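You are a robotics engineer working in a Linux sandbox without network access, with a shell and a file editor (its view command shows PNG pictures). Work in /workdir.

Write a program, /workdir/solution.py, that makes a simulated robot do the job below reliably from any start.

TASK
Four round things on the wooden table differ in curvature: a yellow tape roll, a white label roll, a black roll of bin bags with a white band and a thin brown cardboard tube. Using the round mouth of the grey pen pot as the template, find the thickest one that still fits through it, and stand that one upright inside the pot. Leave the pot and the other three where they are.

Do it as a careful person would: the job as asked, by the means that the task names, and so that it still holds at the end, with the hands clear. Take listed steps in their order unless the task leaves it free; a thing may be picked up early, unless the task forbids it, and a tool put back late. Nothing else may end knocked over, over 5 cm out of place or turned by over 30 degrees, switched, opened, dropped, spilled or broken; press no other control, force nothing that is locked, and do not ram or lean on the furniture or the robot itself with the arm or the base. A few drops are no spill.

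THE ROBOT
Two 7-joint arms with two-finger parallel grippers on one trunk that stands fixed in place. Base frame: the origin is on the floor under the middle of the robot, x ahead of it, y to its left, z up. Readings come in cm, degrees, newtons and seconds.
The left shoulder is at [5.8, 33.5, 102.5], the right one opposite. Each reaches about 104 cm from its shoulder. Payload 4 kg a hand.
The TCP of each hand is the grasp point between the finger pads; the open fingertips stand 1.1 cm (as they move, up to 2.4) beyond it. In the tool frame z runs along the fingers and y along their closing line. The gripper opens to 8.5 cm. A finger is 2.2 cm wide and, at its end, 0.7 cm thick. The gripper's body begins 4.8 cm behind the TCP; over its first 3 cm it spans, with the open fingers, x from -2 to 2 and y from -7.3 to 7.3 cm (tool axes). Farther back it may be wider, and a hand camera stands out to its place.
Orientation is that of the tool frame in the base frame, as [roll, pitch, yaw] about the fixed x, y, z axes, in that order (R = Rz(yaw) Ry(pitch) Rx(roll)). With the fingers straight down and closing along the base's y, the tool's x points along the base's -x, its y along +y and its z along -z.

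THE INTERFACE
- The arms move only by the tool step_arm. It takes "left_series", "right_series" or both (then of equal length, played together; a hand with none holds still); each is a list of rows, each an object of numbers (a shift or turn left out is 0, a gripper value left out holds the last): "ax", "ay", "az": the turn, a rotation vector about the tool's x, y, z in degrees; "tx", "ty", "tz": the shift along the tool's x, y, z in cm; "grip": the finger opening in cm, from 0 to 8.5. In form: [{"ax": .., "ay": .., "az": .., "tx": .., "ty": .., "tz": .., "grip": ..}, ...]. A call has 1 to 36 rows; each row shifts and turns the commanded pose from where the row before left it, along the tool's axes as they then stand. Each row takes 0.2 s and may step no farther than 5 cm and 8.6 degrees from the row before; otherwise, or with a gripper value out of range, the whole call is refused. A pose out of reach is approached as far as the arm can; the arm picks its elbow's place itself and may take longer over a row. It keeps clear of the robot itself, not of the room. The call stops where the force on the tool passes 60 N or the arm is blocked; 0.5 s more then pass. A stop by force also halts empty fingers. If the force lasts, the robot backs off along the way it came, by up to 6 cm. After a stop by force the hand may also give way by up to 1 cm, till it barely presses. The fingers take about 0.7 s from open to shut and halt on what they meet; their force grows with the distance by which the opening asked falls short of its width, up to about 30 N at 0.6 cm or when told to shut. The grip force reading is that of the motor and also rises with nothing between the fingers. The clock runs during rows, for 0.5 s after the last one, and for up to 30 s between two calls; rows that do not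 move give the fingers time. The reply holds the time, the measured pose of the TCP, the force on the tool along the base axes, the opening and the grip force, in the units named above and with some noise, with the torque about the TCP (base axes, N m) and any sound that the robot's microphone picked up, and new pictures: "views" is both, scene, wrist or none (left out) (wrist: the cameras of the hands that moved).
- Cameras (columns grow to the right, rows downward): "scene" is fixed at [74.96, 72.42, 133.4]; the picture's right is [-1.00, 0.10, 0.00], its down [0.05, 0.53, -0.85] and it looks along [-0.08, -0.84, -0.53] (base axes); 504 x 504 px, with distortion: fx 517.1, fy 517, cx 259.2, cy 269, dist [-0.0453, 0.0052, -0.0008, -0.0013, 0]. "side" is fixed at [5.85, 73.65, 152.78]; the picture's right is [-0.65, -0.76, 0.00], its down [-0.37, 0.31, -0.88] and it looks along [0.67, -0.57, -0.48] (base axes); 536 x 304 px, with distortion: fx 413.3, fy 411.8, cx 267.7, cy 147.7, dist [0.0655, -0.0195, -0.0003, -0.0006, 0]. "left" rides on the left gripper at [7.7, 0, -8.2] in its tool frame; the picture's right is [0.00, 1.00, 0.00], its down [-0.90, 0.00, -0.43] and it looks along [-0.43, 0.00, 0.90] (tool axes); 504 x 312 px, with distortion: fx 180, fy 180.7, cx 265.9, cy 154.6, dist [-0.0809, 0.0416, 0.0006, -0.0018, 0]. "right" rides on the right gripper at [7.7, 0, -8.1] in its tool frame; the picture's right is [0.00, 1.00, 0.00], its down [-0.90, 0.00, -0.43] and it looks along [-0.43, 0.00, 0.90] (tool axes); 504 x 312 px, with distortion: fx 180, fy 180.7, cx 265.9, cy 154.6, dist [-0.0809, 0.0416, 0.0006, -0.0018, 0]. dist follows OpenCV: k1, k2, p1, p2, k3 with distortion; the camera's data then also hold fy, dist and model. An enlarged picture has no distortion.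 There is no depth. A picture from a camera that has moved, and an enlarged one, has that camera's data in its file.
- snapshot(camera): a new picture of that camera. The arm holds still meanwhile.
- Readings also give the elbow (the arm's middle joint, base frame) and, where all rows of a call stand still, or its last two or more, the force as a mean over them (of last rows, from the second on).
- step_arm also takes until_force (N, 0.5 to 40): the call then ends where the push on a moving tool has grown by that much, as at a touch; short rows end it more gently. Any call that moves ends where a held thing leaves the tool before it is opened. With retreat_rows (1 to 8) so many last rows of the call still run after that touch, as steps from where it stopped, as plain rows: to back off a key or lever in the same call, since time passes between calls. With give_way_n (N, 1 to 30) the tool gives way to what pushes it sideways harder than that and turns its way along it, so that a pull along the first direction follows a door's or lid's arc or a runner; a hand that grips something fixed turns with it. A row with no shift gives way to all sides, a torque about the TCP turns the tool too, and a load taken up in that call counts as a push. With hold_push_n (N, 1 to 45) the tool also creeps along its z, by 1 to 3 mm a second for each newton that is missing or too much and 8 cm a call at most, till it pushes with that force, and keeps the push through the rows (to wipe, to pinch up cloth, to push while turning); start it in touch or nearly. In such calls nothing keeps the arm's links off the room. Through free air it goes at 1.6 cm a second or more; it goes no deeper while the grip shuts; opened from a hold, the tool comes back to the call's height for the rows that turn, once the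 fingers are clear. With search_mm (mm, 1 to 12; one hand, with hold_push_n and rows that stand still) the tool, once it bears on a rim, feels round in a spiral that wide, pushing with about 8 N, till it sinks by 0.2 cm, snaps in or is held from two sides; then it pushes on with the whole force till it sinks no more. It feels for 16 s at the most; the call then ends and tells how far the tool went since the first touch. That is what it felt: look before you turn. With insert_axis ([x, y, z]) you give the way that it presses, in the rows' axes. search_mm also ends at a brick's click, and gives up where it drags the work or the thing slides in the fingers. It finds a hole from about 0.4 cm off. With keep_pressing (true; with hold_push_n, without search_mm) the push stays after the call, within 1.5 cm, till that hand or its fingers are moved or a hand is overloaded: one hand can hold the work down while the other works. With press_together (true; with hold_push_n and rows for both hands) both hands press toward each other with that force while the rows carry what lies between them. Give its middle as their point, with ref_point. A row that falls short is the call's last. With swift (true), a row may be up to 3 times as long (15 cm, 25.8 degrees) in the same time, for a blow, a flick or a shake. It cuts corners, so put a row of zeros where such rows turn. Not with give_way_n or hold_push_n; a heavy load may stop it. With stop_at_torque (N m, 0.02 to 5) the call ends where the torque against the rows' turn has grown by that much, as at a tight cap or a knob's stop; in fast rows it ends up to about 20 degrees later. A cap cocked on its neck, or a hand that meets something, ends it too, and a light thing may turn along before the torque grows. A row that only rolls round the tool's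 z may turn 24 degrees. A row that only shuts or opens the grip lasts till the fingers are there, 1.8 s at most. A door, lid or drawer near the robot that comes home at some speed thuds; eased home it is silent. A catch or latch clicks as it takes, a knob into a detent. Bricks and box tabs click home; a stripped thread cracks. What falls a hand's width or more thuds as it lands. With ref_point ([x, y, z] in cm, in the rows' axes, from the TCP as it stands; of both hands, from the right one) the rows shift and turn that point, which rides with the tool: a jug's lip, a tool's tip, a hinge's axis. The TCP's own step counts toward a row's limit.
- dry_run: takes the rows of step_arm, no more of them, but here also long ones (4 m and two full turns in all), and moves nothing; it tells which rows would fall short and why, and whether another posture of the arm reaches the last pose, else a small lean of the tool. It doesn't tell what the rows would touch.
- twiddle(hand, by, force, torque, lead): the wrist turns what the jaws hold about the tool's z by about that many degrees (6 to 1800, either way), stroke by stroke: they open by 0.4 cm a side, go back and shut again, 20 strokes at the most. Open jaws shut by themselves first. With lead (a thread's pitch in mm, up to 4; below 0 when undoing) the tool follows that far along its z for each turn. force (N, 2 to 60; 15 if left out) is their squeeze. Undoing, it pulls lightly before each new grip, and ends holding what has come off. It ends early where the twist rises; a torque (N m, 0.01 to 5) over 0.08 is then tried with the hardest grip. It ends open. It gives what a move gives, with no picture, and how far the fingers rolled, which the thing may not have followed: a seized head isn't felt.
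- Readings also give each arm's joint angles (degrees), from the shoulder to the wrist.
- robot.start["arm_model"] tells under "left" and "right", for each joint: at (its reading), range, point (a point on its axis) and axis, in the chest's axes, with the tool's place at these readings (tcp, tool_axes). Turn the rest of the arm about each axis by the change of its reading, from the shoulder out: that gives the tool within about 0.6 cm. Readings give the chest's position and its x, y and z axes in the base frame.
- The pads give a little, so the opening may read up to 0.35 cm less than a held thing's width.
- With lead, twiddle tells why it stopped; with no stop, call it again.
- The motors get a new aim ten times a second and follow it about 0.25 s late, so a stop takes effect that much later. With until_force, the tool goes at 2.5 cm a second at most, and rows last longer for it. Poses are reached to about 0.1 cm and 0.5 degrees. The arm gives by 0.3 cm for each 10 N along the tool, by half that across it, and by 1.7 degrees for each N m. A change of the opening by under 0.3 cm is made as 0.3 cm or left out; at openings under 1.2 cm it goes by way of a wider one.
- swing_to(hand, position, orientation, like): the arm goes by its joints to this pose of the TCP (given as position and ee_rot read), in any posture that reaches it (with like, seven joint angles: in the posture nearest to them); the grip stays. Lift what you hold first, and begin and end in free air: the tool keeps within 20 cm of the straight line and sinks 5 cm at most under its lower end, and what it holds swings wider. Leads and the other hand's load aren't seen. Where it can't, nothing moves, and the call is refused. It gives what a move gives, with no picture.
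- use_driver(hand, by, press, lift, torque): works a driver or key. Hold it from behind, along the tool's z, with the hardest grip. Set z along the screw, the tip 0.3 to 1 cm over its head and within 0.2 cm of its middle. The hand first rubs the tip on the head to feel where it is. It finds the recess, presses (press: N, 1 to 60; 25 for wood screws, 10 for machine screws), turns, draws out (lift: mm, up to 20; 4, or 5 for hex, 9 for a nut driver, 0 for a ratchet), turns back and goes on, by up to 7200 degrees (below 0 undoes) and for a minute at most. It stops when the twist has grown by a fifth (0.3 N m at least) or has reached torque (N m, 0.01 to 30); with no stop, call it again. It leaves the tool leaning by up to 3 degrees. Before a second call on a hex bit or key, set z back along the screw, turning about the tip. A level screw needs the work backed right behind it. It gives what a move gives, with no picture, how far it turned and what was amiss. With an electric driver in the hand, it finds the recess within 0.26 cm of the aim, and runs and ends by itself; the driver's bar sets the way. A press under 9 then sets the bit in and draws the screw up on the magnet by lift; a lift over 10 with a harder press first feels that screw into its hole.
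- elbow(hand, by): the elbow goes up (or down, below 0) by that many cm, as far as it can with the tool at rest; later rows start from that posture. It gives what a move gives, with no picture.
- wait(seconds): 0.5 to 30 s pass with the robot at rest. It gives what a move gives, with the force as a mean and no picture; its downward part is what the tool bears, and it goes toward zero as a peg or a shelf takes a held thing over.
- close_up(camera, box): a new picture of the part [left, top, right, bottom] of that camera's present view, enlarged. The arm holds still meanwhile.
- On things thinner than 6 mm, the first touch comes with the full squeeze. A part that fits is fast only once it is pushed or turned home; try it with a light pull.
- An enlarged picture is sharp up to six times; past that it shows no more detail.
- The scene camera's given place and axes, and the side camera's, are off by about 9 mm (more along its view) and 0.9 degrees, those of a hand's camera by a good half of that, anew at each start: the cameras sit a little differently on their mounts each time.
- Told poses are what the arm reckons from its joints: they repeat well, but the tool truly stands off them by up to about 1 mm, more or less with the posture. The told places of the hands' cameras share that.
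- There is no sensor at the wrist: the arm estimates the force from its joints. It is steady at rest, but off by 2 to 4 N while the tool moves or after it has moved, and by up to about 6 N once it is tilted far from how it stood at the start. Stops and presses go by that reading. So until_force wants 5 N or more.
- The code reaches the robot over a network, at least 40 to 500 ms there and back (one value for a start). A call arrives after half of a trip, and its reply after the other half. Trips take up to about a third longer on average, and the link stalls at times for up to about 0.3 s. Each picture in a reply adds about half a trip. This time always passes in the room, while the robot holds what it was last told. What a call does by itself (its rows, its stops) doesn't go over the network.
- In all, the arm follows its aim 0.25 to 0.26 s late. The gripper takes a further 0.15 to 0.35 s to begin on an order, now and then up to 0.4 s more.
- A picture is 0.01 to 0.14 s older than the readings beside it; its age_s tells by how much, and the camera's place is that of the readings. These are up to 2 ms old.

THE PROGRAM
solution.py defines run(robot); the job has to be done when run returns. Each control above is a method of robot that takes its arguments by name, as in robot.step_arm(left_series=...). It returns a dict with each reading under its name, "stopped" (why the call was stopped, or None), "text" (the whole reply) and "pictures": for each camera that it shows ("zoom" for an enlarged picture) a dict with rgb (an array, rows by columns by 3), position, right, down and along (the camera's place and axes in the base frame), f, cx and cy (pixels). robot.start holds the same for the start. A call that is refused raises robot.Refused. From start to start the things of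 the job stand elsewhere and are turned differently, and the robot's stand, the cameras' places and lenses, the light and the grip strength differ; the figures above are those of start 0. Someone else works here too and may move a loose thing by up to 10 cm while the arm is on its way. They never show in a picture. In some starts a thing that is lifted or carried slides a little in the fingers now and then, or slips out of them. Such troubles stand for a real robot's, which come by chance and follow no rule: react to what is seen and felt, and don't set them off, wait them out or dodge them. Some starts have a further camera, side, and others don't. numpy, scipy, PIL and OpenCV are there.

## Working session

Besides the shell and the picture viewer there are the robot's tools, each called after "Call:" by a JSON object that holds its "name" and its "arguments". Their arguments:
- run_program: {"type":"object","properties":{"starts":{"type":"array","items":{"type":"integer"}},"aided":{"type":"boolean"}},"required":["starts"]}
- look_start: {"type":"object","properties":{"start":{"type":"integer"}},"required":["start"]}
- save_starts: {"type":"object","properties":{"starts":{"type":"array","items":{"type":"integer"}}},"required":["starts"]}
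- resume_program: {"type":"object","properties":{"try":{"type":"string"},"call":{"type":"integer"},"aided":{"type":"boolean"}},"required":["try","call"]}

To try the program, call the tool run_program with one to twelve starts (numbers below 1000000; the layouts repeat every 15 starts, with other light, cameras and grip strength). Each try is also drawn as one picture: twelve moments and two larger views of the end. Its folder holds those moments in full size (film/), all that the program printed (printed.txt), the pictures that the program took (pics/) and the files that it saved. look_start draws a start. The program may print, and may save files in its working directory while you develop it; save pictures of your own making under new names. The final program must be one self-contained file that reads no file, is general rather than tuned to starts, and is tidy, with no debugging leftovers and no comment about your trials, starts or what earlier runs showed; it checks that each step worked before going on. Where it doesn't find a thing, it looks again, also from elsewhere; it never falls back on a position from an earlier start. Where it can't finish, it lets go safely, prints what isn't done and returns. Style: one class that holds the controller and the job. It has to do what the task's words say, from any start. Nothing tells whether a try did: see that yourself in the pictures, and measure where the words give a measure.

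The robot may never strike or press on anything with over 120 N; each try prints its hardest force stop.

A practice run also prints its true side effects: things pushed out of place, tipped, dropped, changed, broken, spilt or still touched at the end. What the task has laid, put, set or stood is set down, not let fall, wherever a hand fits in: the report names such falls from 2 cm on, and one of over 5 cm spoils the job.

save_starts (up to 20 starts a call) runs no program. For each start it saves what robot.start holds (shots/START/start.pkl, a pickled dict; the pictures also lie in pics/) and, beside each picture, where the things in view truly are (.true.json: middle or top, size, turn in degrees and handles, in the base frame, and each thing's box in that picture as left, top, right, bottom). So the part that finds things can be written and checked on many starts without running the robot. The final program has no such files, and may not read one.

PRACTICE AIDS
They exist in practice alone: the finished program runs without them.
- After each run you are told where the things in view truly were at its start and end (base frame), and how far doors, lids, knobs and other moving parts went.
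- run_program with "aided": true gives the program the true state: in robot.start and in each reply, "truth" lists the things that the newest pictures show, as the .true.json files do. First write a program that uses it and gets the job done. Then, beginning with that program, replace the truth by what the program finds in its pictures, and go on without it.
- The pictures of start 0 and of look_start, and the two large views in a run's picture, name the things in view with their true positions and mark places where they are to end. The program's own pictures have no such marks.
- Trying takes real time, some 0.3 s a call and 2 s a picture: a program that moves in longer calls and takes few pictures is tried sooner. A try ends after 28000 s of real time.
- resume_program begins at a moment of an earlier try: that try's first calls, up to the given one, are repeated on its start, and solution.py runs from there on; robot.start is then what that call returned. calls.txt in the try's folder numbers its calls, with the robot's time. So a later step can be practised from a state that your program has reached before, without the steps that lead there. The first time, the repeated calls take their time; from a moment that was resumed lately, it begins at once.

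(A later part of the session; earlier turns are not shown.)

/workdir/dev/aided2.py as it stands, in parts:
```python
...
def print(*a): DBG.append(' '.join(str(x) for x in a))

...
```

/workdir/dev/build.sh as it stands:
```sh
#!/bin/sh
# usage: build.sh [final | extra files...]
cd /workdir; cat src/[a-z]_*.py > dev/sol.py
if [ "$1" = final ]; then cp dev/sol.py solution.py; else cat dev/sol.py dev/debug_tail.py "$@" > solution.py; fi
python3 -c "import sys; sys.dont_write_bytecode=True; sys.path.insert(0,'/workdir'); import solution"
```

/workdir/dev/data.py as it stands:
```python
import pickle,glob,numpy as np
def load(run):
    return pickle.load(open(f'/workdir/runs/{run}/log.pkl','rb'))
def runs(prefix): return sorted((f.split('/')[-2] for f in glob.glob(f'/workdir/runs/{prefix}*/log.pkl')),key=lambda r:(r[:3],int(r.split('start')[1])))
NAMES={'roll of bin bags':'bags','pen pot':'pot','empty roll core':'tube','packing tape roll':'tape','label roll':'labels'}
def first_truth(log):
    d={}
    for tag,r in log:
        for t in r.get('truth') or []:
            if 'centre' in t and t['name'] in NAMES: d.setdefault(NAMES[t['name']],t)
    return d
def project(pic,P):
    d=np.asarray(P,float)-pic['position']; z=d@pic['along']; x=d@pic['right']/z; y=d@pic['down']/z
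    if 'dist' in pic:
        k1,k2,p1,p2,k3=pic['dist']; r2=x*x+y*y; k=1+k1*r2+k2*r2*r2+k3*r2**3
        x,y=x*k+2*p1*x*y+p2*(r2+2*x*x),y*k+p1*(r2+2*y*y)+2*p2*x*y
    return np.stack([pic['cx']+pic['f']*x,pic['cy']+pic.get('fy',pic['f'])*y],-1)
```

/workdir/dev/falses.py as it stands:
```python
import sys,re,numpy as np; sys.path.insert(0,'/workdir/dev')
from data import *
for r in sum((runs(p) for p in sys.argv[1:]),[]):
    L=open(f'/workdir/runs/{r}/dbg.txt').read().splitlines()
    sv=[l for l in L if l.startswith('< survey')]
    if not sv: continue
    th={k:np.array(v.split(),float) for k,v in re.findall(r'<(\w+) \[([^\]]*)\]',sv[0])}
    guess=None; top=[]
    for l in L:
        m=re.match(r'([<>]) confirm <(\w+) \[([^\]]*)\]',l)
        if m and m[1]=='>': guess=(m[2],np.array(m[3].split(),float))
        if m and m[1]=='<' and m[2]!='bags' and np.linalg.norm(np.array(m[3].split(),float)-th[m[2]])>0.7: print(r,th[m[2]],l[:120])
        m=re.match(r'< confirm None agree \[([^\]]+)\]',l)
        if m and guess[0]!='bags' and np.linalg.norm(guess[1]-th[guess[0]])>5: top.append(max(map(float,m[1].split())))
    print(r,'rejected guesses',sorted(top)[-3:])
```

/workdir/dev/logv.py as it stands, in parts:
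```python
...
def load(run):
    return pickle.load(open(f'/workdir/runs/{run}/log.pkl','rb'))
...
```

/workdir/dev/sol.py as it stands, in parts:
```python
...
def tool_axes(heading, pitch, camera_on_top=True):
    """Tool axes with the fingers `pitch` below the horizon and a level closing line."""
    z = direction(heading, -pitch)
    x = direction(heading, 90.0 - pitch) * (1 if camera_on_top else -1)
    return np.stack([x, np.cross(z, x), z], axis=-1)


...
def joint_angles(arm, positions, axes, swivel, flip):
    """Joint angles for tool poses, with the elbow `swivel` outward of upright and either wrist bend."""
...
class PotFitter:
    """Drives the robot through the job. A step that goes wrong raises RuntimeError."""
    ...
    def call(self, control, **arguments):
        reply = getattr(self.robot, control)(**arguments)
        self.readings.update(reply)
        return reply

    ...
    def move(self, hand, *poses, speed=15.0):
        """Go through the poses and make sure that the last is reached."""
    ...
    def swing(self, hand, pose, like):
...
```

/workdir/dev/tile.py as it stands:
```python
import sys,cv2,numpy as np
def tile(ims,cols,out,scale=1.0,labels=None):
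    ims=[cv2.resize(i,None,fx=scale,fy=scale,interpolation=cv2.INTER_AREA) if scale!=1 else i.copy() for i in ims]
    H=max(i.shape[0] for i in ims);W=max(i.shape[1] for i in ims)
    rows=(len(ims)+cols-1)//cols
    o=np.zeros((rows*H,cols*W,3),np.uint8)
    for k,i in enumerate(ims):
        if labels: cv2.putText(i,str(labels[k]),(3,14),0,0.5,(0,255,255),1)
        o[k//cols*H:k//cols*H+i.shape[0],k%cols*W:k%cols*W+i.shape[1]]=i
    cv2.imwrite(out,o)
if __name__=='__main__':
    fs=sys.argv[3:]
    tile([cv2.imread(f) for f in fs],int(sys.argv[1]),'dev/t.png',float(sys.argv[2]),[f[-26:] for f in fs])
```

```bash
cd /workdir && python3 dev/falses.py 013 | cut -c1-200 | awk '!s[$0]++' | head -40; sed -n 1,150p runs/013_start180/dbg.txt | cut -c1-200 | grep -v "^> watch_held\|^> confirm <bags"
```

```text
013_start167 rejected guesses []
013_start168 rejected guesses []
013_start172 rejected guesses []
013_start173 rejected guesses [0.43]
013_start178 rejected guesses [0.0]
013_start179 rejected guesses []
013_start180 [91.91 16.54 80.1 ] < confirm <pot [93.31 12.49 80.08] tilt 0.0 head 104> agree [0.56] TRUE ([91.7, 16.6, 80.3], 0)
013_start180 [91.91 16.54 80.1 ] < confirm <pot [93.3  12.5  80.08] tilt 0.0 head 117> agree [0.54] TRUE ([91.7, 16.6, 80.3], 0)
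013_start180 [91.91 16.54 80.1 ] < confirm <pot [93.28 12.48 80.08] tilt 0.0 head 99> agree [0.56] TRUE ([91.7, 16.6, 80.3], 0)
013_start180 [91.91 16.54 80.1 ] < confirm <pot [93.29 12.49 80.08] tilt 0.0 head 115> agree [0.56] TRUE ([91.7, 16.6, 80.3], 0)
013_start180 [91.91 16.54 80.1 ] < confirm <pot [93.3  12.49 80.08] tilt 0.0 head 117> agree [0.56] TRUE ([91.7, 16.6, 80.3], 0)
013_start180 [91.91 16.54 80.1 ] < confirm <pot [93.3  12.49 80.08] tilt 0.0 head 101> agree [0.54] TRUE ([91.7, 16.6, 80.3], 0)
013_start180 [91.91 16.54 80.1 ] < confirm <pot [93.29 12.48 80.08] tilt 0.0 head 95> agree [0.56] TRUE ([91.7, 16.6, 80.3], 0)
013_start180 [91.91 16.54 80.1 ] < confirm <pot [93.31 12.49 80.08] tilt 0.0 head 99> agree [0.56] TRUE ([91.7, 16.6, 80.3], 0)
013_start180 [91.91 16.54 80.1 ] < confirm <pot [93.29 12.49 80.08] tilt 0.0 head 103> agree [0.56] TRUE ([91.7, 16.6, 80.3], 0)
013_start180 [91.91 16.54 80.1 ] < confirm <pot [93.3  12.49 80.08] tilt 0.0 head 109> agree [0.56] TRUE ([91.7, 16.6, 80.3], 0)
013_start180 [91.91 16.54 80.1 ] < confirm <pot [93.3  12.5  80.08] tilt 0.0 head 114> agree [0.56] TRUE ([91.7, 16.6, 80.3], 0)
013_start180 [91.91 16.54 80.1 ] < confirm <pot [93.25 12.47 80.08] tilt 0.0 head 108> agree [0.57] TRUE ([91.7, 16.6, 80.3], 0)
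013_start180 [91.91 16.54 80.1 ] < confirm <pot [93.24 12.47 80.08] tilt 0.0 head 98> agree [0.57] TRUE ([91.7, 16.6, 80.3], 0)
013_start180 [91.91 16.54 80.1 ] < confirm <pot [93.31 12.5  80.08] tilt 0.0 head 103> agree [0.56] TRUE ([91.7, 16.6, 80.3], 0)
013_start180 [91.91 16.54 80.1 ] < confirm <pot [93.28 12.48 80.08] tilt 0.0 head 115> agree [0.56] TRUE ([91.7, 16.6, 80.3], 0)
013_start180 [91.91 16.54 80.1 ] < confirm <pot [93.3  12.48 80.08] tilt 0.0 head 48> agree [0.54] TRUE ([91.7, 16.6, 80.3], 0)
013_start180 [91.91 16.54 80.1 ] < confirm <pot [93.34 12.48 80.08] tilt 0.0 head 65> agree [0.52] TRUE ([91.7, 16.6, 80.3], 0)
013_start180 [91.91 16.54 80.1 ] < confirm <pot [93.3  12.49 80.08] tilt 0.0 head 100> agree [0.56] TRUE ([91.7, 16.6, 80.3], 0)
013_start180 [91.91 16.54 80.1 ] < confirm <pot [93.28 12.48 80.08] tilt 0.0 head 101> agree [0.56] TRUE ([91.7, 16.6, 80.3], 0)
013_start180 [91.91 16.54 80.1 ] < confirm <pot [93.29 12.48 80.08] tilt 0.0 head 106> agree [0.56] TRUE ([91.7, 16.6, 80.3], 0)
013_start180 [91.91 16.54 80.1 ] < confirm <pot [93.29 12.49 80.08] tilt 0.0 head 115> agree [0.54] TRUE ([91.7, 16.6, 80.3], 0)
013_start180 rejected guesses [0.16, 0.21]
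013_start181 rejected guesses []
013_start182 rejected guesses [0.0]
013_start183 rejected guesses [0.28]
013_start184 rejected guesses []
013_start185 rejected guesses [0.0]
> survey 
  #1 step_arm left t=3.0 [54.04, 23.96, 120.99] q=[-52, 22, -87, 76, 25, 74, 175] F=[-0.4, -1.4, -1.1] w=8.51  
  #2 step_arm right t=6.2 [53.96, -23.99, 121.1] q=[-53, 22, -88, 76, 25, 74, 175] F=[-0.5, -0.3, -1.1] w=8.51  
  #15 swing_to left t=14.9 [45.02, 29.96, 120.04] q=[-28, -14, 2, 114, -53, 61, 80] F=[0.0, 1.6, -0.4] w=8.51  
  #16 swing_to right t=21.2 [44.98, -30.0, 120.01] q=[-28, -14, 1, 114, -53, 62, 80] F=[-0.2, -0.4, -0.6] w=8.51  
< survey None table 75.20 <bags [97.2  -4.06 84.63] tilt 0.1 head 20> 5.08x18.96 <labels [107.95  -3.99  79.14] tilt 0.0 head -134> 8.20x7.89 <pot [91.91 16.54 80.1 ] tilt 0.0 head 71> 8.05x9.77 <tape
> plan_carry 
< plan_carry <plan left worth -0.3 grasp [97.2 -4.1 89.1] z [ 0.79 -0.6  -0.09] end z [ 0.96 -0.27 -0.09] swivel 0 flip True spot None skew 0.0> 
> grasp <plan left worth -0.3 grasp [97.2 -4.1 89.1] z [ 0.79 -0.6  -0.09] end z [ 0.96 -0.27 -0.09] swivel 0 flip True spot None skew 0.0>
  #31 swing_to left t=33.0 [82.92, 1.85, 108.25] q=[12, 46, -2, 85, 37, -42, -26] F=[-0.6, 1.6, -0.9] w=8.51  
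< confirm <bags [97.18 -4.11 84.67] tilt 0.0 head 17> agree [0.87 0.82 0.86 0.83] TRUE ([97.1, -4.0, 84.9], 0)
  #35 step_arm left t=36.5 [89.18, 1.95, 89.92] q=[11, 71, 0, 69, 35, -50, -22] F=[0.3, 2.0, -0.3] w=8.51  
< confirm <bags [97.22 -4.1  84.66] tilt 0.0 head -58> agree [0.87 0.73 0.87 0.75] TRUE ([97.1, -4.0, 84.9], 0)
  #39 step_arm left t=39.1 [93.26, -1.04, 89.51] q=[13, 76, -1, 55, 38, -41, -27] F=[-0.6, 2.9, -0.9] w=8.51  
< confirm <bags [97.25 -4.11 84.67] tilt 0.0 head 28> agree [0.85 0.7  0.85 0.68] TRUE ([97.1, -4.0, 84.9], 0)
  #43 step_arm left t=41.7 [97.27, -4.07, 89.19] q=[15, 84, -1, 36, 46, -32, -38] F=[-0.7, 1.2, -1.6] w=8.51  
< confirm <bags [97.26 -4.11 84.68] tilt 0.1 head 40> agree [0.89 0.72 0.88 0.72] TRUE ([97.1, -4.0, 84.9], 0)
  #47 step_arm left t=44.9 [97.3, -4.1, 89.24] q=[15, 84, -1, 36, 45, -32, -38] F=[-0.7, 1.0, -1.7] w=5.07  
> carry <plan left worth -0.3 grasp [97.2 -4.1 89.1] z [ 0.79 -0.6  -0.09] end z [ 0.96 -0.27 -0.09] swivel 0 flip True spot None skew 0.0>
> lift 4.5
  #48 step_arm left t=50.7 [97.04, -4.07, 91.22] q=[15, 80, -1, 38, 48, -30, -40] F=[-0.3, 1.3, -4.3] w=5.07  
  #49 wait left t=51.8 [97.16, -4.06, 92.24] q=[15, 80, -1, 38, 48, -30, -40] F=[-1.4, 1.4, -4.4] w=5.07  
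  #50 step_arm left t=54.6 [97.32, -4.16, 93.87] q=[15, 79, -1, 38, 48, -30, -40] F=[0.1, 1.8, -4.8] w=5.07  
< watch_held None <bags [97.25 -4.16 89.35] tilt 0.2 head -154> in tool [-4.51  0.06  0.32] agree 0.81 TRUE ([97.1, -4.1, 89.6], 0)
  #54 step_arm left t=57.6 [89.95, -0.85, 95.31] q=[24, 65, 5, 72, 1, -43, -6] F=[0.3, -0.2, 1.9] w=5.04  
  #55 wait left t=58.7 [89.92, -0.85, 95.31] q=[24, 65, 5, 72, 1, -43, -6] F=[-0.2, -0.2, 2.3] w=5.04  
  #56 step_arm left t=60.1 [90.1, -0.96, 95.32] q=[24, 65, 6, 71, 0, -43, -6] F=[-1.0, -0.3, 13.0] w=5.04  
  #57 wait left t=61.2 [90.09, -0.96, 95.32] q=[24, 65, 6, 71, 0, -43, -6] F=[-0.9, -0.3, 13.2] w=5.04  
  #58 step_arm left t=63.5 [89.98, -0.97, 95.35] q=[24, 65, 5, 72, 1, -44, -6] F=[-1.3, -0.1, -0.1] w=5.0 stopped in row 6 (left hand): the arm was blocked; the commanded pose is no 
  #59 wait left t=64.5 [90.02, -0.93, 95.39] q=[24, 65, 5, 72, 1, -44, -6] F=[-1.1, -0.2, 0.3] w=4.96  
  #60 step_arm left t=67.3 [90.08, -1.02, 95.4] q=[24, 65, 5, 71, 0, -43, -6] F=[-1.8, 0.0, 12.7] w=4.96  
  #61 wait left t=68.4 [90.08, -1.02, 95.4] q=[24, 65, 5, 71, 0, -43, -6] F=[-1.8, 0.0, 12.7] w=4.96  
! carry RuntimeError('the left hand fell short of its pose')
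> put_down 
  #62 step_arm left t=69.6 [90.39, -1.3, 95.43] q=[24, 65, 5, 70, 0, -41, -5] F=[-2.1, 0.2, 13.2] w=4.96  
  #63 step_arm left t=71.1 [90.51, -1.3, 95.42] q=[24, 66, 5, 70, 1, -42, -5] F=[-0.1, 0.6, 0.9] w=4.96 stopped in row 5 (left hand): the force on the tool changed by as much as w 
> withdraw 
  #64 step_arm left t=72.9 [90.55, -1.28, 95.41] q=[24, 66, 5, 70, 1, -42, -5] F=[-1.1, 0.4, -1.1] w=8.51  
  #65 step_arm left t=75.5 [81.27, 2.53, 96.09] q=[24, 57, 4, 95, 1, -57, -4] F=[0.3, 0.9, -0.4] w=8.51  
  #66 step_arm left t=77.5 [77.1, 2.27, 108.12] q=[26, 40, 4, 102, -1, -48, -2] F=[-0.6, 0.4, -0.9] w=8.51  
> review 
  #67 swing_to left t=83.7 [45.0, 29.97, 120.04] q=[-26, -15, 3, 114, -53, 61, 80] F=[1.1, 0.9, -1.1] w=8.51  
> find_roll 
< confirm <bags [91.18 -0.55 84.63] tilt 0.1 head 10> agree [0.93 0.97 0.93 0.97] TRUE ([91.0, -0.5, 84.9], 0)
< find_roll True 
> plan_carry 
< plan_carry <plan left worth 15.2 grasp [91.2 -0.5 89.1] z [ 0.93 -0.37 -0.09] end z [ 0.86 -0.51 -0.09] swivel 0 flip True spot None skew -15.0> 
> grasp <plan left worth 15.2 grasp [91.2 -0.5 89.1] z [ 0.93 -0.37 -0.09] end z [ 0.86 -0.51 -0.09] swivel 0 flip True spot None skew -15.0>
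  #74 swing_to left t=91.5 [75.56, 2.88, 108.14] q=[24, 38, -1, 104, -4, -47, 3] F=[-0.4, 1.6, -1.0] w=8.51  
< confirm <bags [91.21 -0.57 84.66] tilt 0.1 head 31> agree [0.97 0.85 0.97 0.92] TRUE ([91.0, -0.5, 84.9], 0)
> confirm <tape [107.54  10.99  77.57] tilt 0.0 head 112>
< confirm <tape [107.61  11.    77.55] tilt 0.0 head 143> agree [0.75] TRUE None
  #79 step_arm left t=95.2 [81.94, 3.09, 90.03] q=[21, 63, -1, 92, 1, -60, 0] F=[-0.5, 0.8, -0.2] w=8.51  
< confirm <bags [91.25 -0.54 84.65] tilt 0.0 head -26> agree [0.97 0.85 0.97 0.82] TRUE ([91.0, -0.5, 84.9], 0)
  #83 step_arm left t=97.8 [86.71, 1.23, 89.65] q=[21, 68, -1, 80, 1, -53, 0] F=[-1.8, 1.1, 0.1] w=8.51  
< confirm <bags [91.29 -0.53 84.66] tilt 0.0 head 51> agree [0.97 0.88 0.97 0.87] TRUE ([91.0, -0.5, 84.9], 0)
  #87 step_arm left t=100.5 [91.28, -0.51, 89.07] q=[21, 72, -1, 67, 1, -43, 0] F=[-0.2, 2.0, -0.8] w=8.51  
< confirm <bags [91.26 -0.52 84.68] tilt 0.1 head 30> agree [0.94 0.72 0.94 0.7 ] TRUE ([91.0, -0.5, 84.9], 0)
  #91 step_arm left t=103.3 [91.25, -0.52, 89.13] q=[21, 72, 0, 67, 1, -43, 0] F=[-0.3, 1.7, -0.7] w=5.11  
> carry <plan left worth 15.2 grasp [91.2 -0.5 89.1] z [ 0.93 -0.37 -0.09] end z [ 0.86 -0.51 -0.09] swivel 0 flip True spot None skew -15.0>
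> lift 4.5
  #92 step_arm left t=104.9 [91.27, -0.5, 93.6] q=[21, 67, -1, 68, 1, -40, 0] F=[-0.5, 1.0, -3.7] w=5.11  
< watch_held None <bags [91.24 -0.56 89.17] tilt 0.3 head 37> in tool [-4.41  0.05  0.4 ] agree 0.90 TRUE ([91.1, -0.5, 89.4], 0)
  #96 step_arm left t=107.7 [90.86, -1.24, 93.59] q=[10, 69, -9, 64, 37, -40, -19] F=[-0.2, 1.2, -3.7] w=5.11  
< watch_held None <bags [90.84 -1.29 89.19] tilt 0.1 head -108> in tool [-4.38  0.06  0.42] agree 0.90 TRUE ([90.7, -1.2, 89.4], 0)
> bring_over_pot 
> lift 9.277007824278598
  #100 step_arm left t=110.7 [90.85, -1.35, 102.99] q=[10, 61, -10, 64, 42, -33, -26] F=[-0.2, 1.5, -3.8] w=5.11  
> confirm <pot [95.13  8.3  80.1 ] tilt 0.0 head 71>
< confirm None agree [0.16] TRUE ([91.7, 16.6, 80.3], 0)
> confirm <pot [92.   17.   80.08] tilt 0.0 head 0>
< confirm <pot [91.94 16.55 80.09] tilt 0.0 head 82> agree [1.] TRUE ([91.7, 16.6, 80.3], 0)
> confirm <pot [91.94 16.55 80.09] tilt 0.0 head 82>
< confirm <pot [91.95 16.59 80.08] tilt 0.0 head 92> agree [1.] TRUE ([91.7, 16.6, 80.3], 0)
< watch_held None <bags [90.85 -1.38 98.44] tilt 0.1 head -153> in tool [-4.53  0.03  0.42] agree 0.92 TRUE ([90.7, -1.2, 98.7], 0)
  #107 step_arm left t=113.7 [91.27, 5.05, 102.97] q=[3, 60, -11, 67, 50, -36, -30] F=[-0.3, 1.0, -0.9] w=2.64 stopped in row 6 (left hand): the held thing left the tool; the commanded p ['heard: thud
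! bring_over_pot RuntimeError('the roll slipped out of the fingers')
> withdraw 
  #108 step_arm left t=115.7 [91.27, 5.07, 102.95] q=[3, 60, -11, 67, 50, -36, -30] F=[-0.4, 0.8, -0.8] w=8.51  
  #109 step_arm left t=118.2 [83.34, 11.09, 103.91] q=[-3, 50, -11, 88, 47, -47, -22] F=[0.2, 1.1, -1.2] w=8.51  
  #110 step_arm left t=119.4 [81.84, 10.96, 108.14] q=[-4, 44, -12, 90, 48, -44, -25] F=[-0.1, 0.7, -0.7] w=8.51  
> review 
  #111 swing_to left t=126.0 [44.98, 29.98, 119.99] q=[-26, -15, 3, 114, -53, 61, 80] F=[-0.2, 0.0, -1.4] w=8.51  
> find_roll 
< confirm <bags [91.17  1.99 84.64] tilt 0.1 head 13> agree [0.93 0.97 0.92 0.97] TRUE ([91.0, 2.1, 84.9], 0)
< find_roll True 
> confirm <pot [91.95 16.59 80.08] tilt 0.0 head 92>
< confirm <pot [91.9  16.57 80.09] tilt 0.0 head 30> agree [1. 1.] TRUE ([91.7, 16.6, 80.3], 0)
> plan_carry 
< plan_carry <plan left worth 18.2 grasp [91.2  2.  89.1] z [ 0.93 -0.35 -0.09] end z [ 0.98 -0.19 -0.09] swivel 0 flip True spot None skew 0.0> 
> grasp <plan left worth 18.2 grasp [91.2  2.  89.1] z [ 0.93 -0.35 -0.09] end z [ 0.98 -0.19 -0.09] swivel 0 flip True spot None skew 0.0>
  #120 swing_to left t=134.3 [75.44, 4.97, 108.14] q=[22, 37, -1, 106, -4, -48, 3] F=[-0.5, 1.8, -0.7] w=8.51  
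< confirm <bags [91.23  1.98 84.65] tilt 0.0 head 16> agree [0.96 0.91 0.96 0.93] TRUE ([91.0, 2.1, 84.9], 0)
  #124 step_arm left t=137.8 [81.99, 5.51, 90.11] q=[19, 63, 0, 94, 1, -62, 0] F=[-1.9, 1.7, -0.3] w=8.51  
< confirm <bags [91.26  2.01 84.64] tilt 0.0 head -65> agree [0.96 0.86 0.97 0.86] TRUE ([91.0, 2.1, 84.9], 0)
> confirm <pot [91.9  16.57 80.09] tilt 0.0 head 30>
< confirm <pot [91.93 16.57 80.08] tilt 0.0 head -12> agree [0.78] TRUE ([91.7, 16.6, 80.3], 0)
  #129 step_arm left t=140.6 [86.58, 3.66, 89.44] q=[19, 67, 0, 82, 1, -54, 0] F=[-0.6, 1.8, -1.3] w=8.51  
< confirm <bags [91.28  1.99 84.66] tilt 0.0 head 38> agree [0.96 0.86 0.96 0.88] TRUE ([91.0, 2.1, 84.9], 0)
> confirm <pot [91.93 16.57 80.08] tilt 0.0 head -12>
< confirm None agree [0.28] TRUE ([91.7, 16.6, 80.3], 0)
> confirm <pot [92.    2.   80.08] tilt 0.0 head 0>
< confirm None agree [0.21] TRUE ([91.7, 16.6, 80.3], 0)
  #135 step_arm left t=143.7 [91.37, 1.95, 89.23] q=[20, 71, 0, 69, 0, -45, 0] F=[-1.5, 1.6, 0.1] w=8.51  
< confirm <bags [91.23  2.03 84.67] tilt 0.1 head 35> agree [0.94 0.64 0.93 0.7 ] TRUE ([91.0, 2.1, 84.9], 0)
  #139 step_arm left t=146.8 [91.35, 1.99, 89.26] q=[20, 71, 0, 69, 0, -45, 0] F=[-0.8, 1.5, -0.1] w=5.11  
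> carry <plan left worth 18.2 grasp [91.2  2.  89.1] z [ 0.93 -0.35 -0.09] end z [ 0.98 -0.19 -0.09] swivel 0 flip True spot None skew 0.0>
> lift 4.5
  #140 step_arm left t=148.3 [91.32, 2.02, 93.8] q=[20, 66, 0, 71, 0, -42, 0] F=[0.6, -0.1, -3.6] w=5.11  
< watch_held None <bags [91.13  1.92 89.21] tilt 0.1 head -1> in tool [-4.59  0.16  0.26] agree 0.86 TRUE ([91.0, 2.1, 89.4], 0)
  #144 step_arm left t=150.8 [87.98, 7.01, 93.75] q=[18, 62, 1, 83, 2, -50, -2] F=[-0.4, 0.6, -2.5] w=5.11  
< watch_held None <bags [87.84  6.93 89.12] tilt 0.1 head 54> in tool [-4.63  0.11  0.29] agree 0.86 TRUE ([87.7, 7.0, 89.4], 0)
> confirm <pot [91.93 16.57 80.08] tilt 0.0 head -12>
< confirm None agree [0.4] TRUE ([91.7, 16.6, 80.3], 0)
> confirm <pot [91.   14.   80.08] tilt 0.0 head 0>
< confirm None agree [0.4] TRUE ([91.7, 16.6, 80.3], 0)
> bring_over_pot 
> lift 9.3358483120588
  #150 step_arm left t=154.3 [87.98, 7.01, 103.13] q=[17, 52, 0, 84, 2, -41, -2] F=[-1.3, 0.4, -1.5] w=4.05 stopped in row 9 (left hand): the held thing left the tool; the commanded p ['heard: thud']
! lift RuntimeError('the roll slipped out of the fingers')
! bring_over_pot RuntimeError('the roll slipped out of the fingers')
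> withdraw 
  #151 step_arm left t=156.5 [87.99, 7.01, 103.08] q=[17, 52, 0, 84, 2, -41, -2] F=[-0.7, 0.5, -1.5] w=8.51  
  #152 step_arm left t=159.1 [78.48, 10.16, 104.0] q=[17, 43, 0, 105, 2, -53, -1] F=[0.0, 1.0, -1.1] w=8.51  
  #153 step_arm left t=160.3 [77.05, 9.91, 108.19] q=[17, 37, 0, 107, 1, -49, -1] F=[-0.3, 1.2, -1.0] w=8.51  
> review 
  #154 swing_to left t=166.6 [45.0, 29.96, 120.05] q=[-26, -15, 3, 114, -53, 61, 80] F=[0.2, 0.8, -1.7] w=8.51  
> find_roll 
< confirm <bags [87.95  6.89 84.64] tilt 0.1 head 19> agree [0.97 0.88 0.97 0.88] TRUE ([87.8, 7.0, 84.9], 0)
```

```bash
cd /workdir && sed -n 48,64p runs/013_start180/calls.txt | cut -c1-200; cd dev; python3 - <<'E'
import sys; sys.argv=['x']
from logv import *
log=load('013_start180')
for i in (47,48,49,50,54,55,56,57,58,59,60,62,63,64):
    r=log[i][1]; print(i,log[i][0],r['t'],r['left_position'],r['left_ee_rot'],r['left_contact_force'],r['left_ft_torque'],r['left_elbow'],r['left_grip_force'])
print(log[54][1]['text']); print(log[58][1]['text'][:400])
E
ls ../runs/013_start180/film
```

```text
48 50.7 s step_arm
49 51.8 s wait
50 54.6 s step_arm
51 54.7 s snapshot
52 54.8 s close_up
53 55.1 s snapshot
54 57.6 s step_arm
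55 58.7 s wait
56 60.1 s step_arm
57 61.2 s wait
58 63.5 s step_arm
59 64.5 s wait
60 67.3 s step_arm
61 68.4 s wait
62 69.6 s step_arm
63 71.1 s step_arm
64 72.9 s step_arm
47 step_arm 44.9 [97.3, -4.1, 89.24] [-179.6, -85.1, -37.7] [-0.7, 1.0, -1.7] [-0.44, -0.44, 0.21] [46.51, 22.72, 107.21] 43.5
48 step_arm 50.7 [97.04, -4.07, 91.22] [174.9, -83.7, -32.3] [-0.3, 1.3, -4.3] [-0.43, -0.55, 0.12] [46.2, 22.8, 109.59] 43.6
49 wait 51.8 [97.16, -4.06, 92.24] [176.7, -84.3, -34.0] [-1.4, 1.4, -4.4] [-0.44, -0.53, 0.27] [46.09, 22.81, 110.09] 43.3
50 step_arm 54.6 [97.32, -4.16, 93.87] [-177.7, -85.2, -39.6] [0.1, 1.8, -4.8] [-0.55, -0.53, 0.11] [45.98, 22.81, 110.7] 44.0
54 step_arm 57.6 [89.95, -0.85, 95.31] [170.5, -86.3, -13.0] [0.3, -0.2, 1.9] [-0.54, -0.35, 0.12] [40.98, 17.91, 120.18] 41.9
55 wait 58.7 [89.92, -0.85, 95.31] [172.4, -86.4, -14.9] [-0.2, -0.2, 2.3] [-0.58, -0.38, 0.18] [40.99, 17.79, 120.2] 41.4
56 step_arm 60.1 [90.1, -0.96, 95.32] [174.2, -86.2, -16.3] [-1.0, -0.3, 13.0] [-0.75, -0.43, 0.2] [41.0, 17.6, 120.1] 41.2
57 wait 61.2 [90.09, -0.96, 95.32] [174.4, -86.3, -16.5] [-0.9, -0.3, 13.2] [-0.75, -0.43, 0.18] [41.01, 17.68, 120.07] 41.5
58 step_arm 63.5 [89.98, -0.97, 95.35] [168.6, -86.6, -11.1] [-1.3, -0.1, -0.1] [-0.54, -0.29, 0.22] [41.1, 17.82, 120.0] 40.2
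59 wait 64.5 [90.02, -0.93, 95.39] [168.6, -86.7, -11.1] [-1.1, -0.2, 0.3] [-0.56, -0.35, 0.18] [41.11, 17.89, 119.99] 38.1
60 step_arm 67.3 [90.08, -1.02, 95.4] [170.7, -86.7, -12.9] [-1.8, 0.0, 12.7] [-0.85, -0.4, 0.2] [41.1, 17.69, 120.0] 38.7
62 step_arm 69.6 [90.39, -1.3, 95.43] [179.3, -85.6, -21.6] [-2.1, 0.2, 13.2] [-0.94, -0.44, 0.13] [41.0, 17.6, 120.11] 37.7
63 step_arm 71.1 [90.51, -1.3, 95.42] [175.9, -86.3, -18.3] [-0.1, 0.6, 0.9] [-0.54, -0.32, 0.21] [41.19, 17.8, 119.83] 37.6
64 step_arm 72.9 [90.55, -1.28, 95.41] [177.7, -86.2, -20.1] [-1.1, 0.4, -1.1] [-0.3, -0.38, 0.26] [41.19, 17.8, 119.83] 0.2
t: 57.6
left_position: [89.95, -0.85, 95.31]
left_ee_rot: [170.5, -86.3, -13.0]
left_contact_force: [0.3, -0.2, 1.9]
left_ft_torque: [-0.54, -0.35, 0.12]
left_width: 5.04
left_grip_force: 41.9
left_joint angles: [24.2, 65.0, 5.3, 72.0, 1.3, -43.3, -6.3]
left_elbow: [40.98, 17.91, 120.18]
right_position: [44.97, -29.99, 120.0]
right_ee_rot: [-179.9, -53.8, 31.9]
right_contact_force: [0.0, -0.3, -0.6]
right_ft_torque: [0.21, 0.1, 0.27]
right_width: 8.51
right_grip_force: 0.1
right_joint angles: [-28.5, -14.4, 1.2, 113.6, -53.4, 61.9, 80.2]
right_elbow: [-3.49, -28.51, 143.21]
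left joints allow a turn about the tool's z of: [350.0, -350.0]
chest position: [-0.0, 0.0, 102.46]
chest axes: [[1.0, 0.0, 0.0001], [0.0, 1.0, 0.0], [-0.0001, 0.0, 1.0]]
t: 63.5
left_position: [89.98, -0.97, 95.35]
left_ee_rot: [168.6, -86.6, -11.1]
left_contact_force: [-1.3, -0.1, -0.1]
left_ft_torque: [-0.54, -0.29, 0.22]
left_width: 5.0
left_grip_force: 40.2
left_joint angles: [24.2, 65.3, 5.0, 71.7, 1.1, -43.6, -6.0]
left_elbow: [41.1, 17.82, 120.0]
right_position: [44.98, -29.99, 119.99]
right_ee_rot: [-179.8, -53.8, 31.9]
right_contact_force: [0.2, 0.1, -0.6
00_0s.png
01_33s.png
02_70s.png
03_98s.png
04_141s.png
05_178s.png
06_265s.png
07_328s.png
08_461s.png
09_575s.png
10_747s.png
11_798s.png
```

View /workdir/runs/013_start180/film.png

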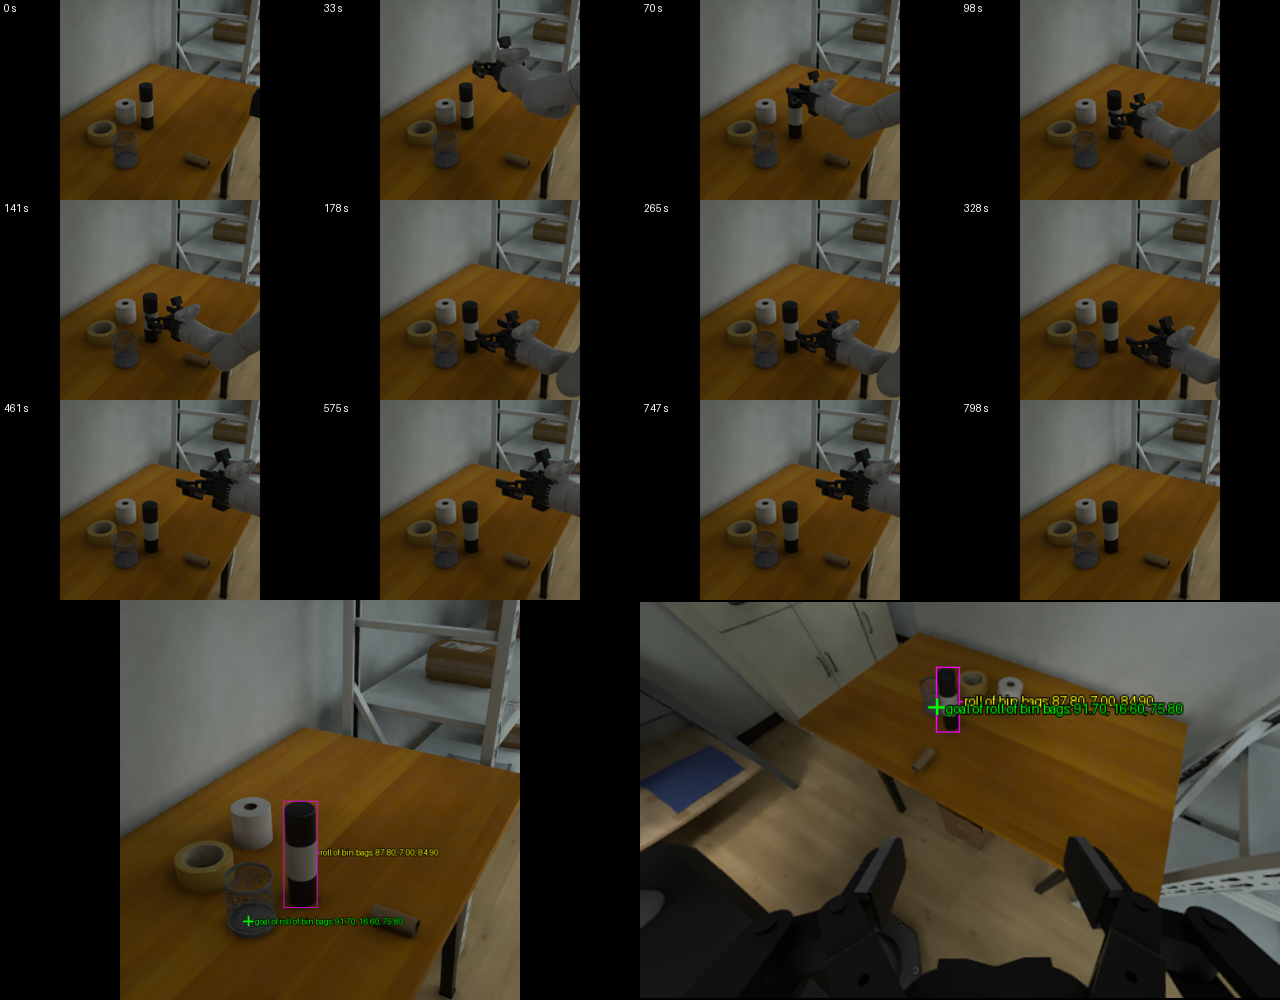

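```bash
cd /workdir && cat > dev/x_aim.py <<'E'

def _custom(robot):
    j=PotFitter(robot); h='left'
    ax=tool_axes(-25,5); p=np.array([85.,0,112]); j.worker=h
    j.swing(h,(p,ax),joint_angles(j.arms[h],p,ax,0,True))
    def go(rows,tag,**k):
        r=j.call('step_arm',left_series=rows,**k); print(tag,r['t'],((np.array(r['left_position'])-p)@ax).round(2),r['stopped'],[l for l in r['text'].splitlines() if not l.startswith(('left','right','chest','t:'))])
    def w(s):
        r=j.call('wait',seconds=s); print('wait',r['t'],((np.array(r['left_position'])-p)@ax).round(2))
    for far in (16,19,22,30):
        go([{'tz':far/12}]*12,f'out {far}'); w(1); w(2)
        go([{'tz':-far/12}]*12,'back'); w(1)
        j.move(h,(p,ax))
E
dev/build.sh dev/x_aim.py
```

```text
(no output)
```

Call:
{"name": "run_program", "arguments": {"starts": [180], "aided": true}}

```text
start 180: the program ran to its end; ended at 64 s after 25 calls; force stops 0; side effects: none; picture: runs/014_start180/film.png
truly, at the start (base frame, cm): roll of bin bags middle [97.1, -4.0, 84.9], turned 26.0 degrees; pen pot top [91.7, 16.6, 75.8], turned 88.0 degrees; empty roll core middle [70.5, 5.1, 77.0], turned -88.0 degrees
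truly, at the end (base frame, cm): roll of bin bags middle [97.1, -4.0, 84.9], turned 26.0 degrees; pen pot top [91.7, 16.6, 75.8], turned 88.0 degrees; pen pot middle [91.7, 16.6, 80.3], turned 88.0 degrees; empty roll core middle [70.5, 5.1, 77.0], turned -88.0 degrees; label roll middle [107.7, -3.9, 79.4], turned -88.0 degrees; packing tape roll middle [107.3, 11.1, 77.8], turned -88.0 degrees
out 16 12.4 [-1.000e-02 -4.000e-02  1.596e+01] None []
wait 14.0 [ 1.000e-02 -3.000e-02  1.595e+01]
wait 16.6 [-0.   -0.03 15.95]
back 19.7 [ 0.05 -0.03  0.01] None []
wait 21.3 [ 0.01 -0.02  0.02]
out 19 25.9 [-0.09  0.11 18.01] None []
wait 27.4 [-0.08  0.09 18.01]
wait 30.0 [-0.08  0.08 18.01]
back 33.2 [-0.03  0.02 -1.02] None []
wait 34.8 [-0.05  0.05 -0.96]
out 22 38.8 [-0.04  0.02 17.99] None []
wait 40.3 [-0.03  0.03 17.99]
wait 42.9 [-0.04  0.02 18.  ]
back 46.3 [-0.11 -0.01 -4.05] None []
wait 47.9 [-0.07  0.04 -3.98]
out 30 52.0 [-0.04 -0.03 17.99] None []
wait 53.5 [-0.   -0.02 17.98]
wait 56.1 [-1.000e-02 -2.000e-02  1.798e+01]
back 59.9 [  0.    -0.02 -12.04] None []
wait 61.5 [  0.    -0.02 -12.04]
```

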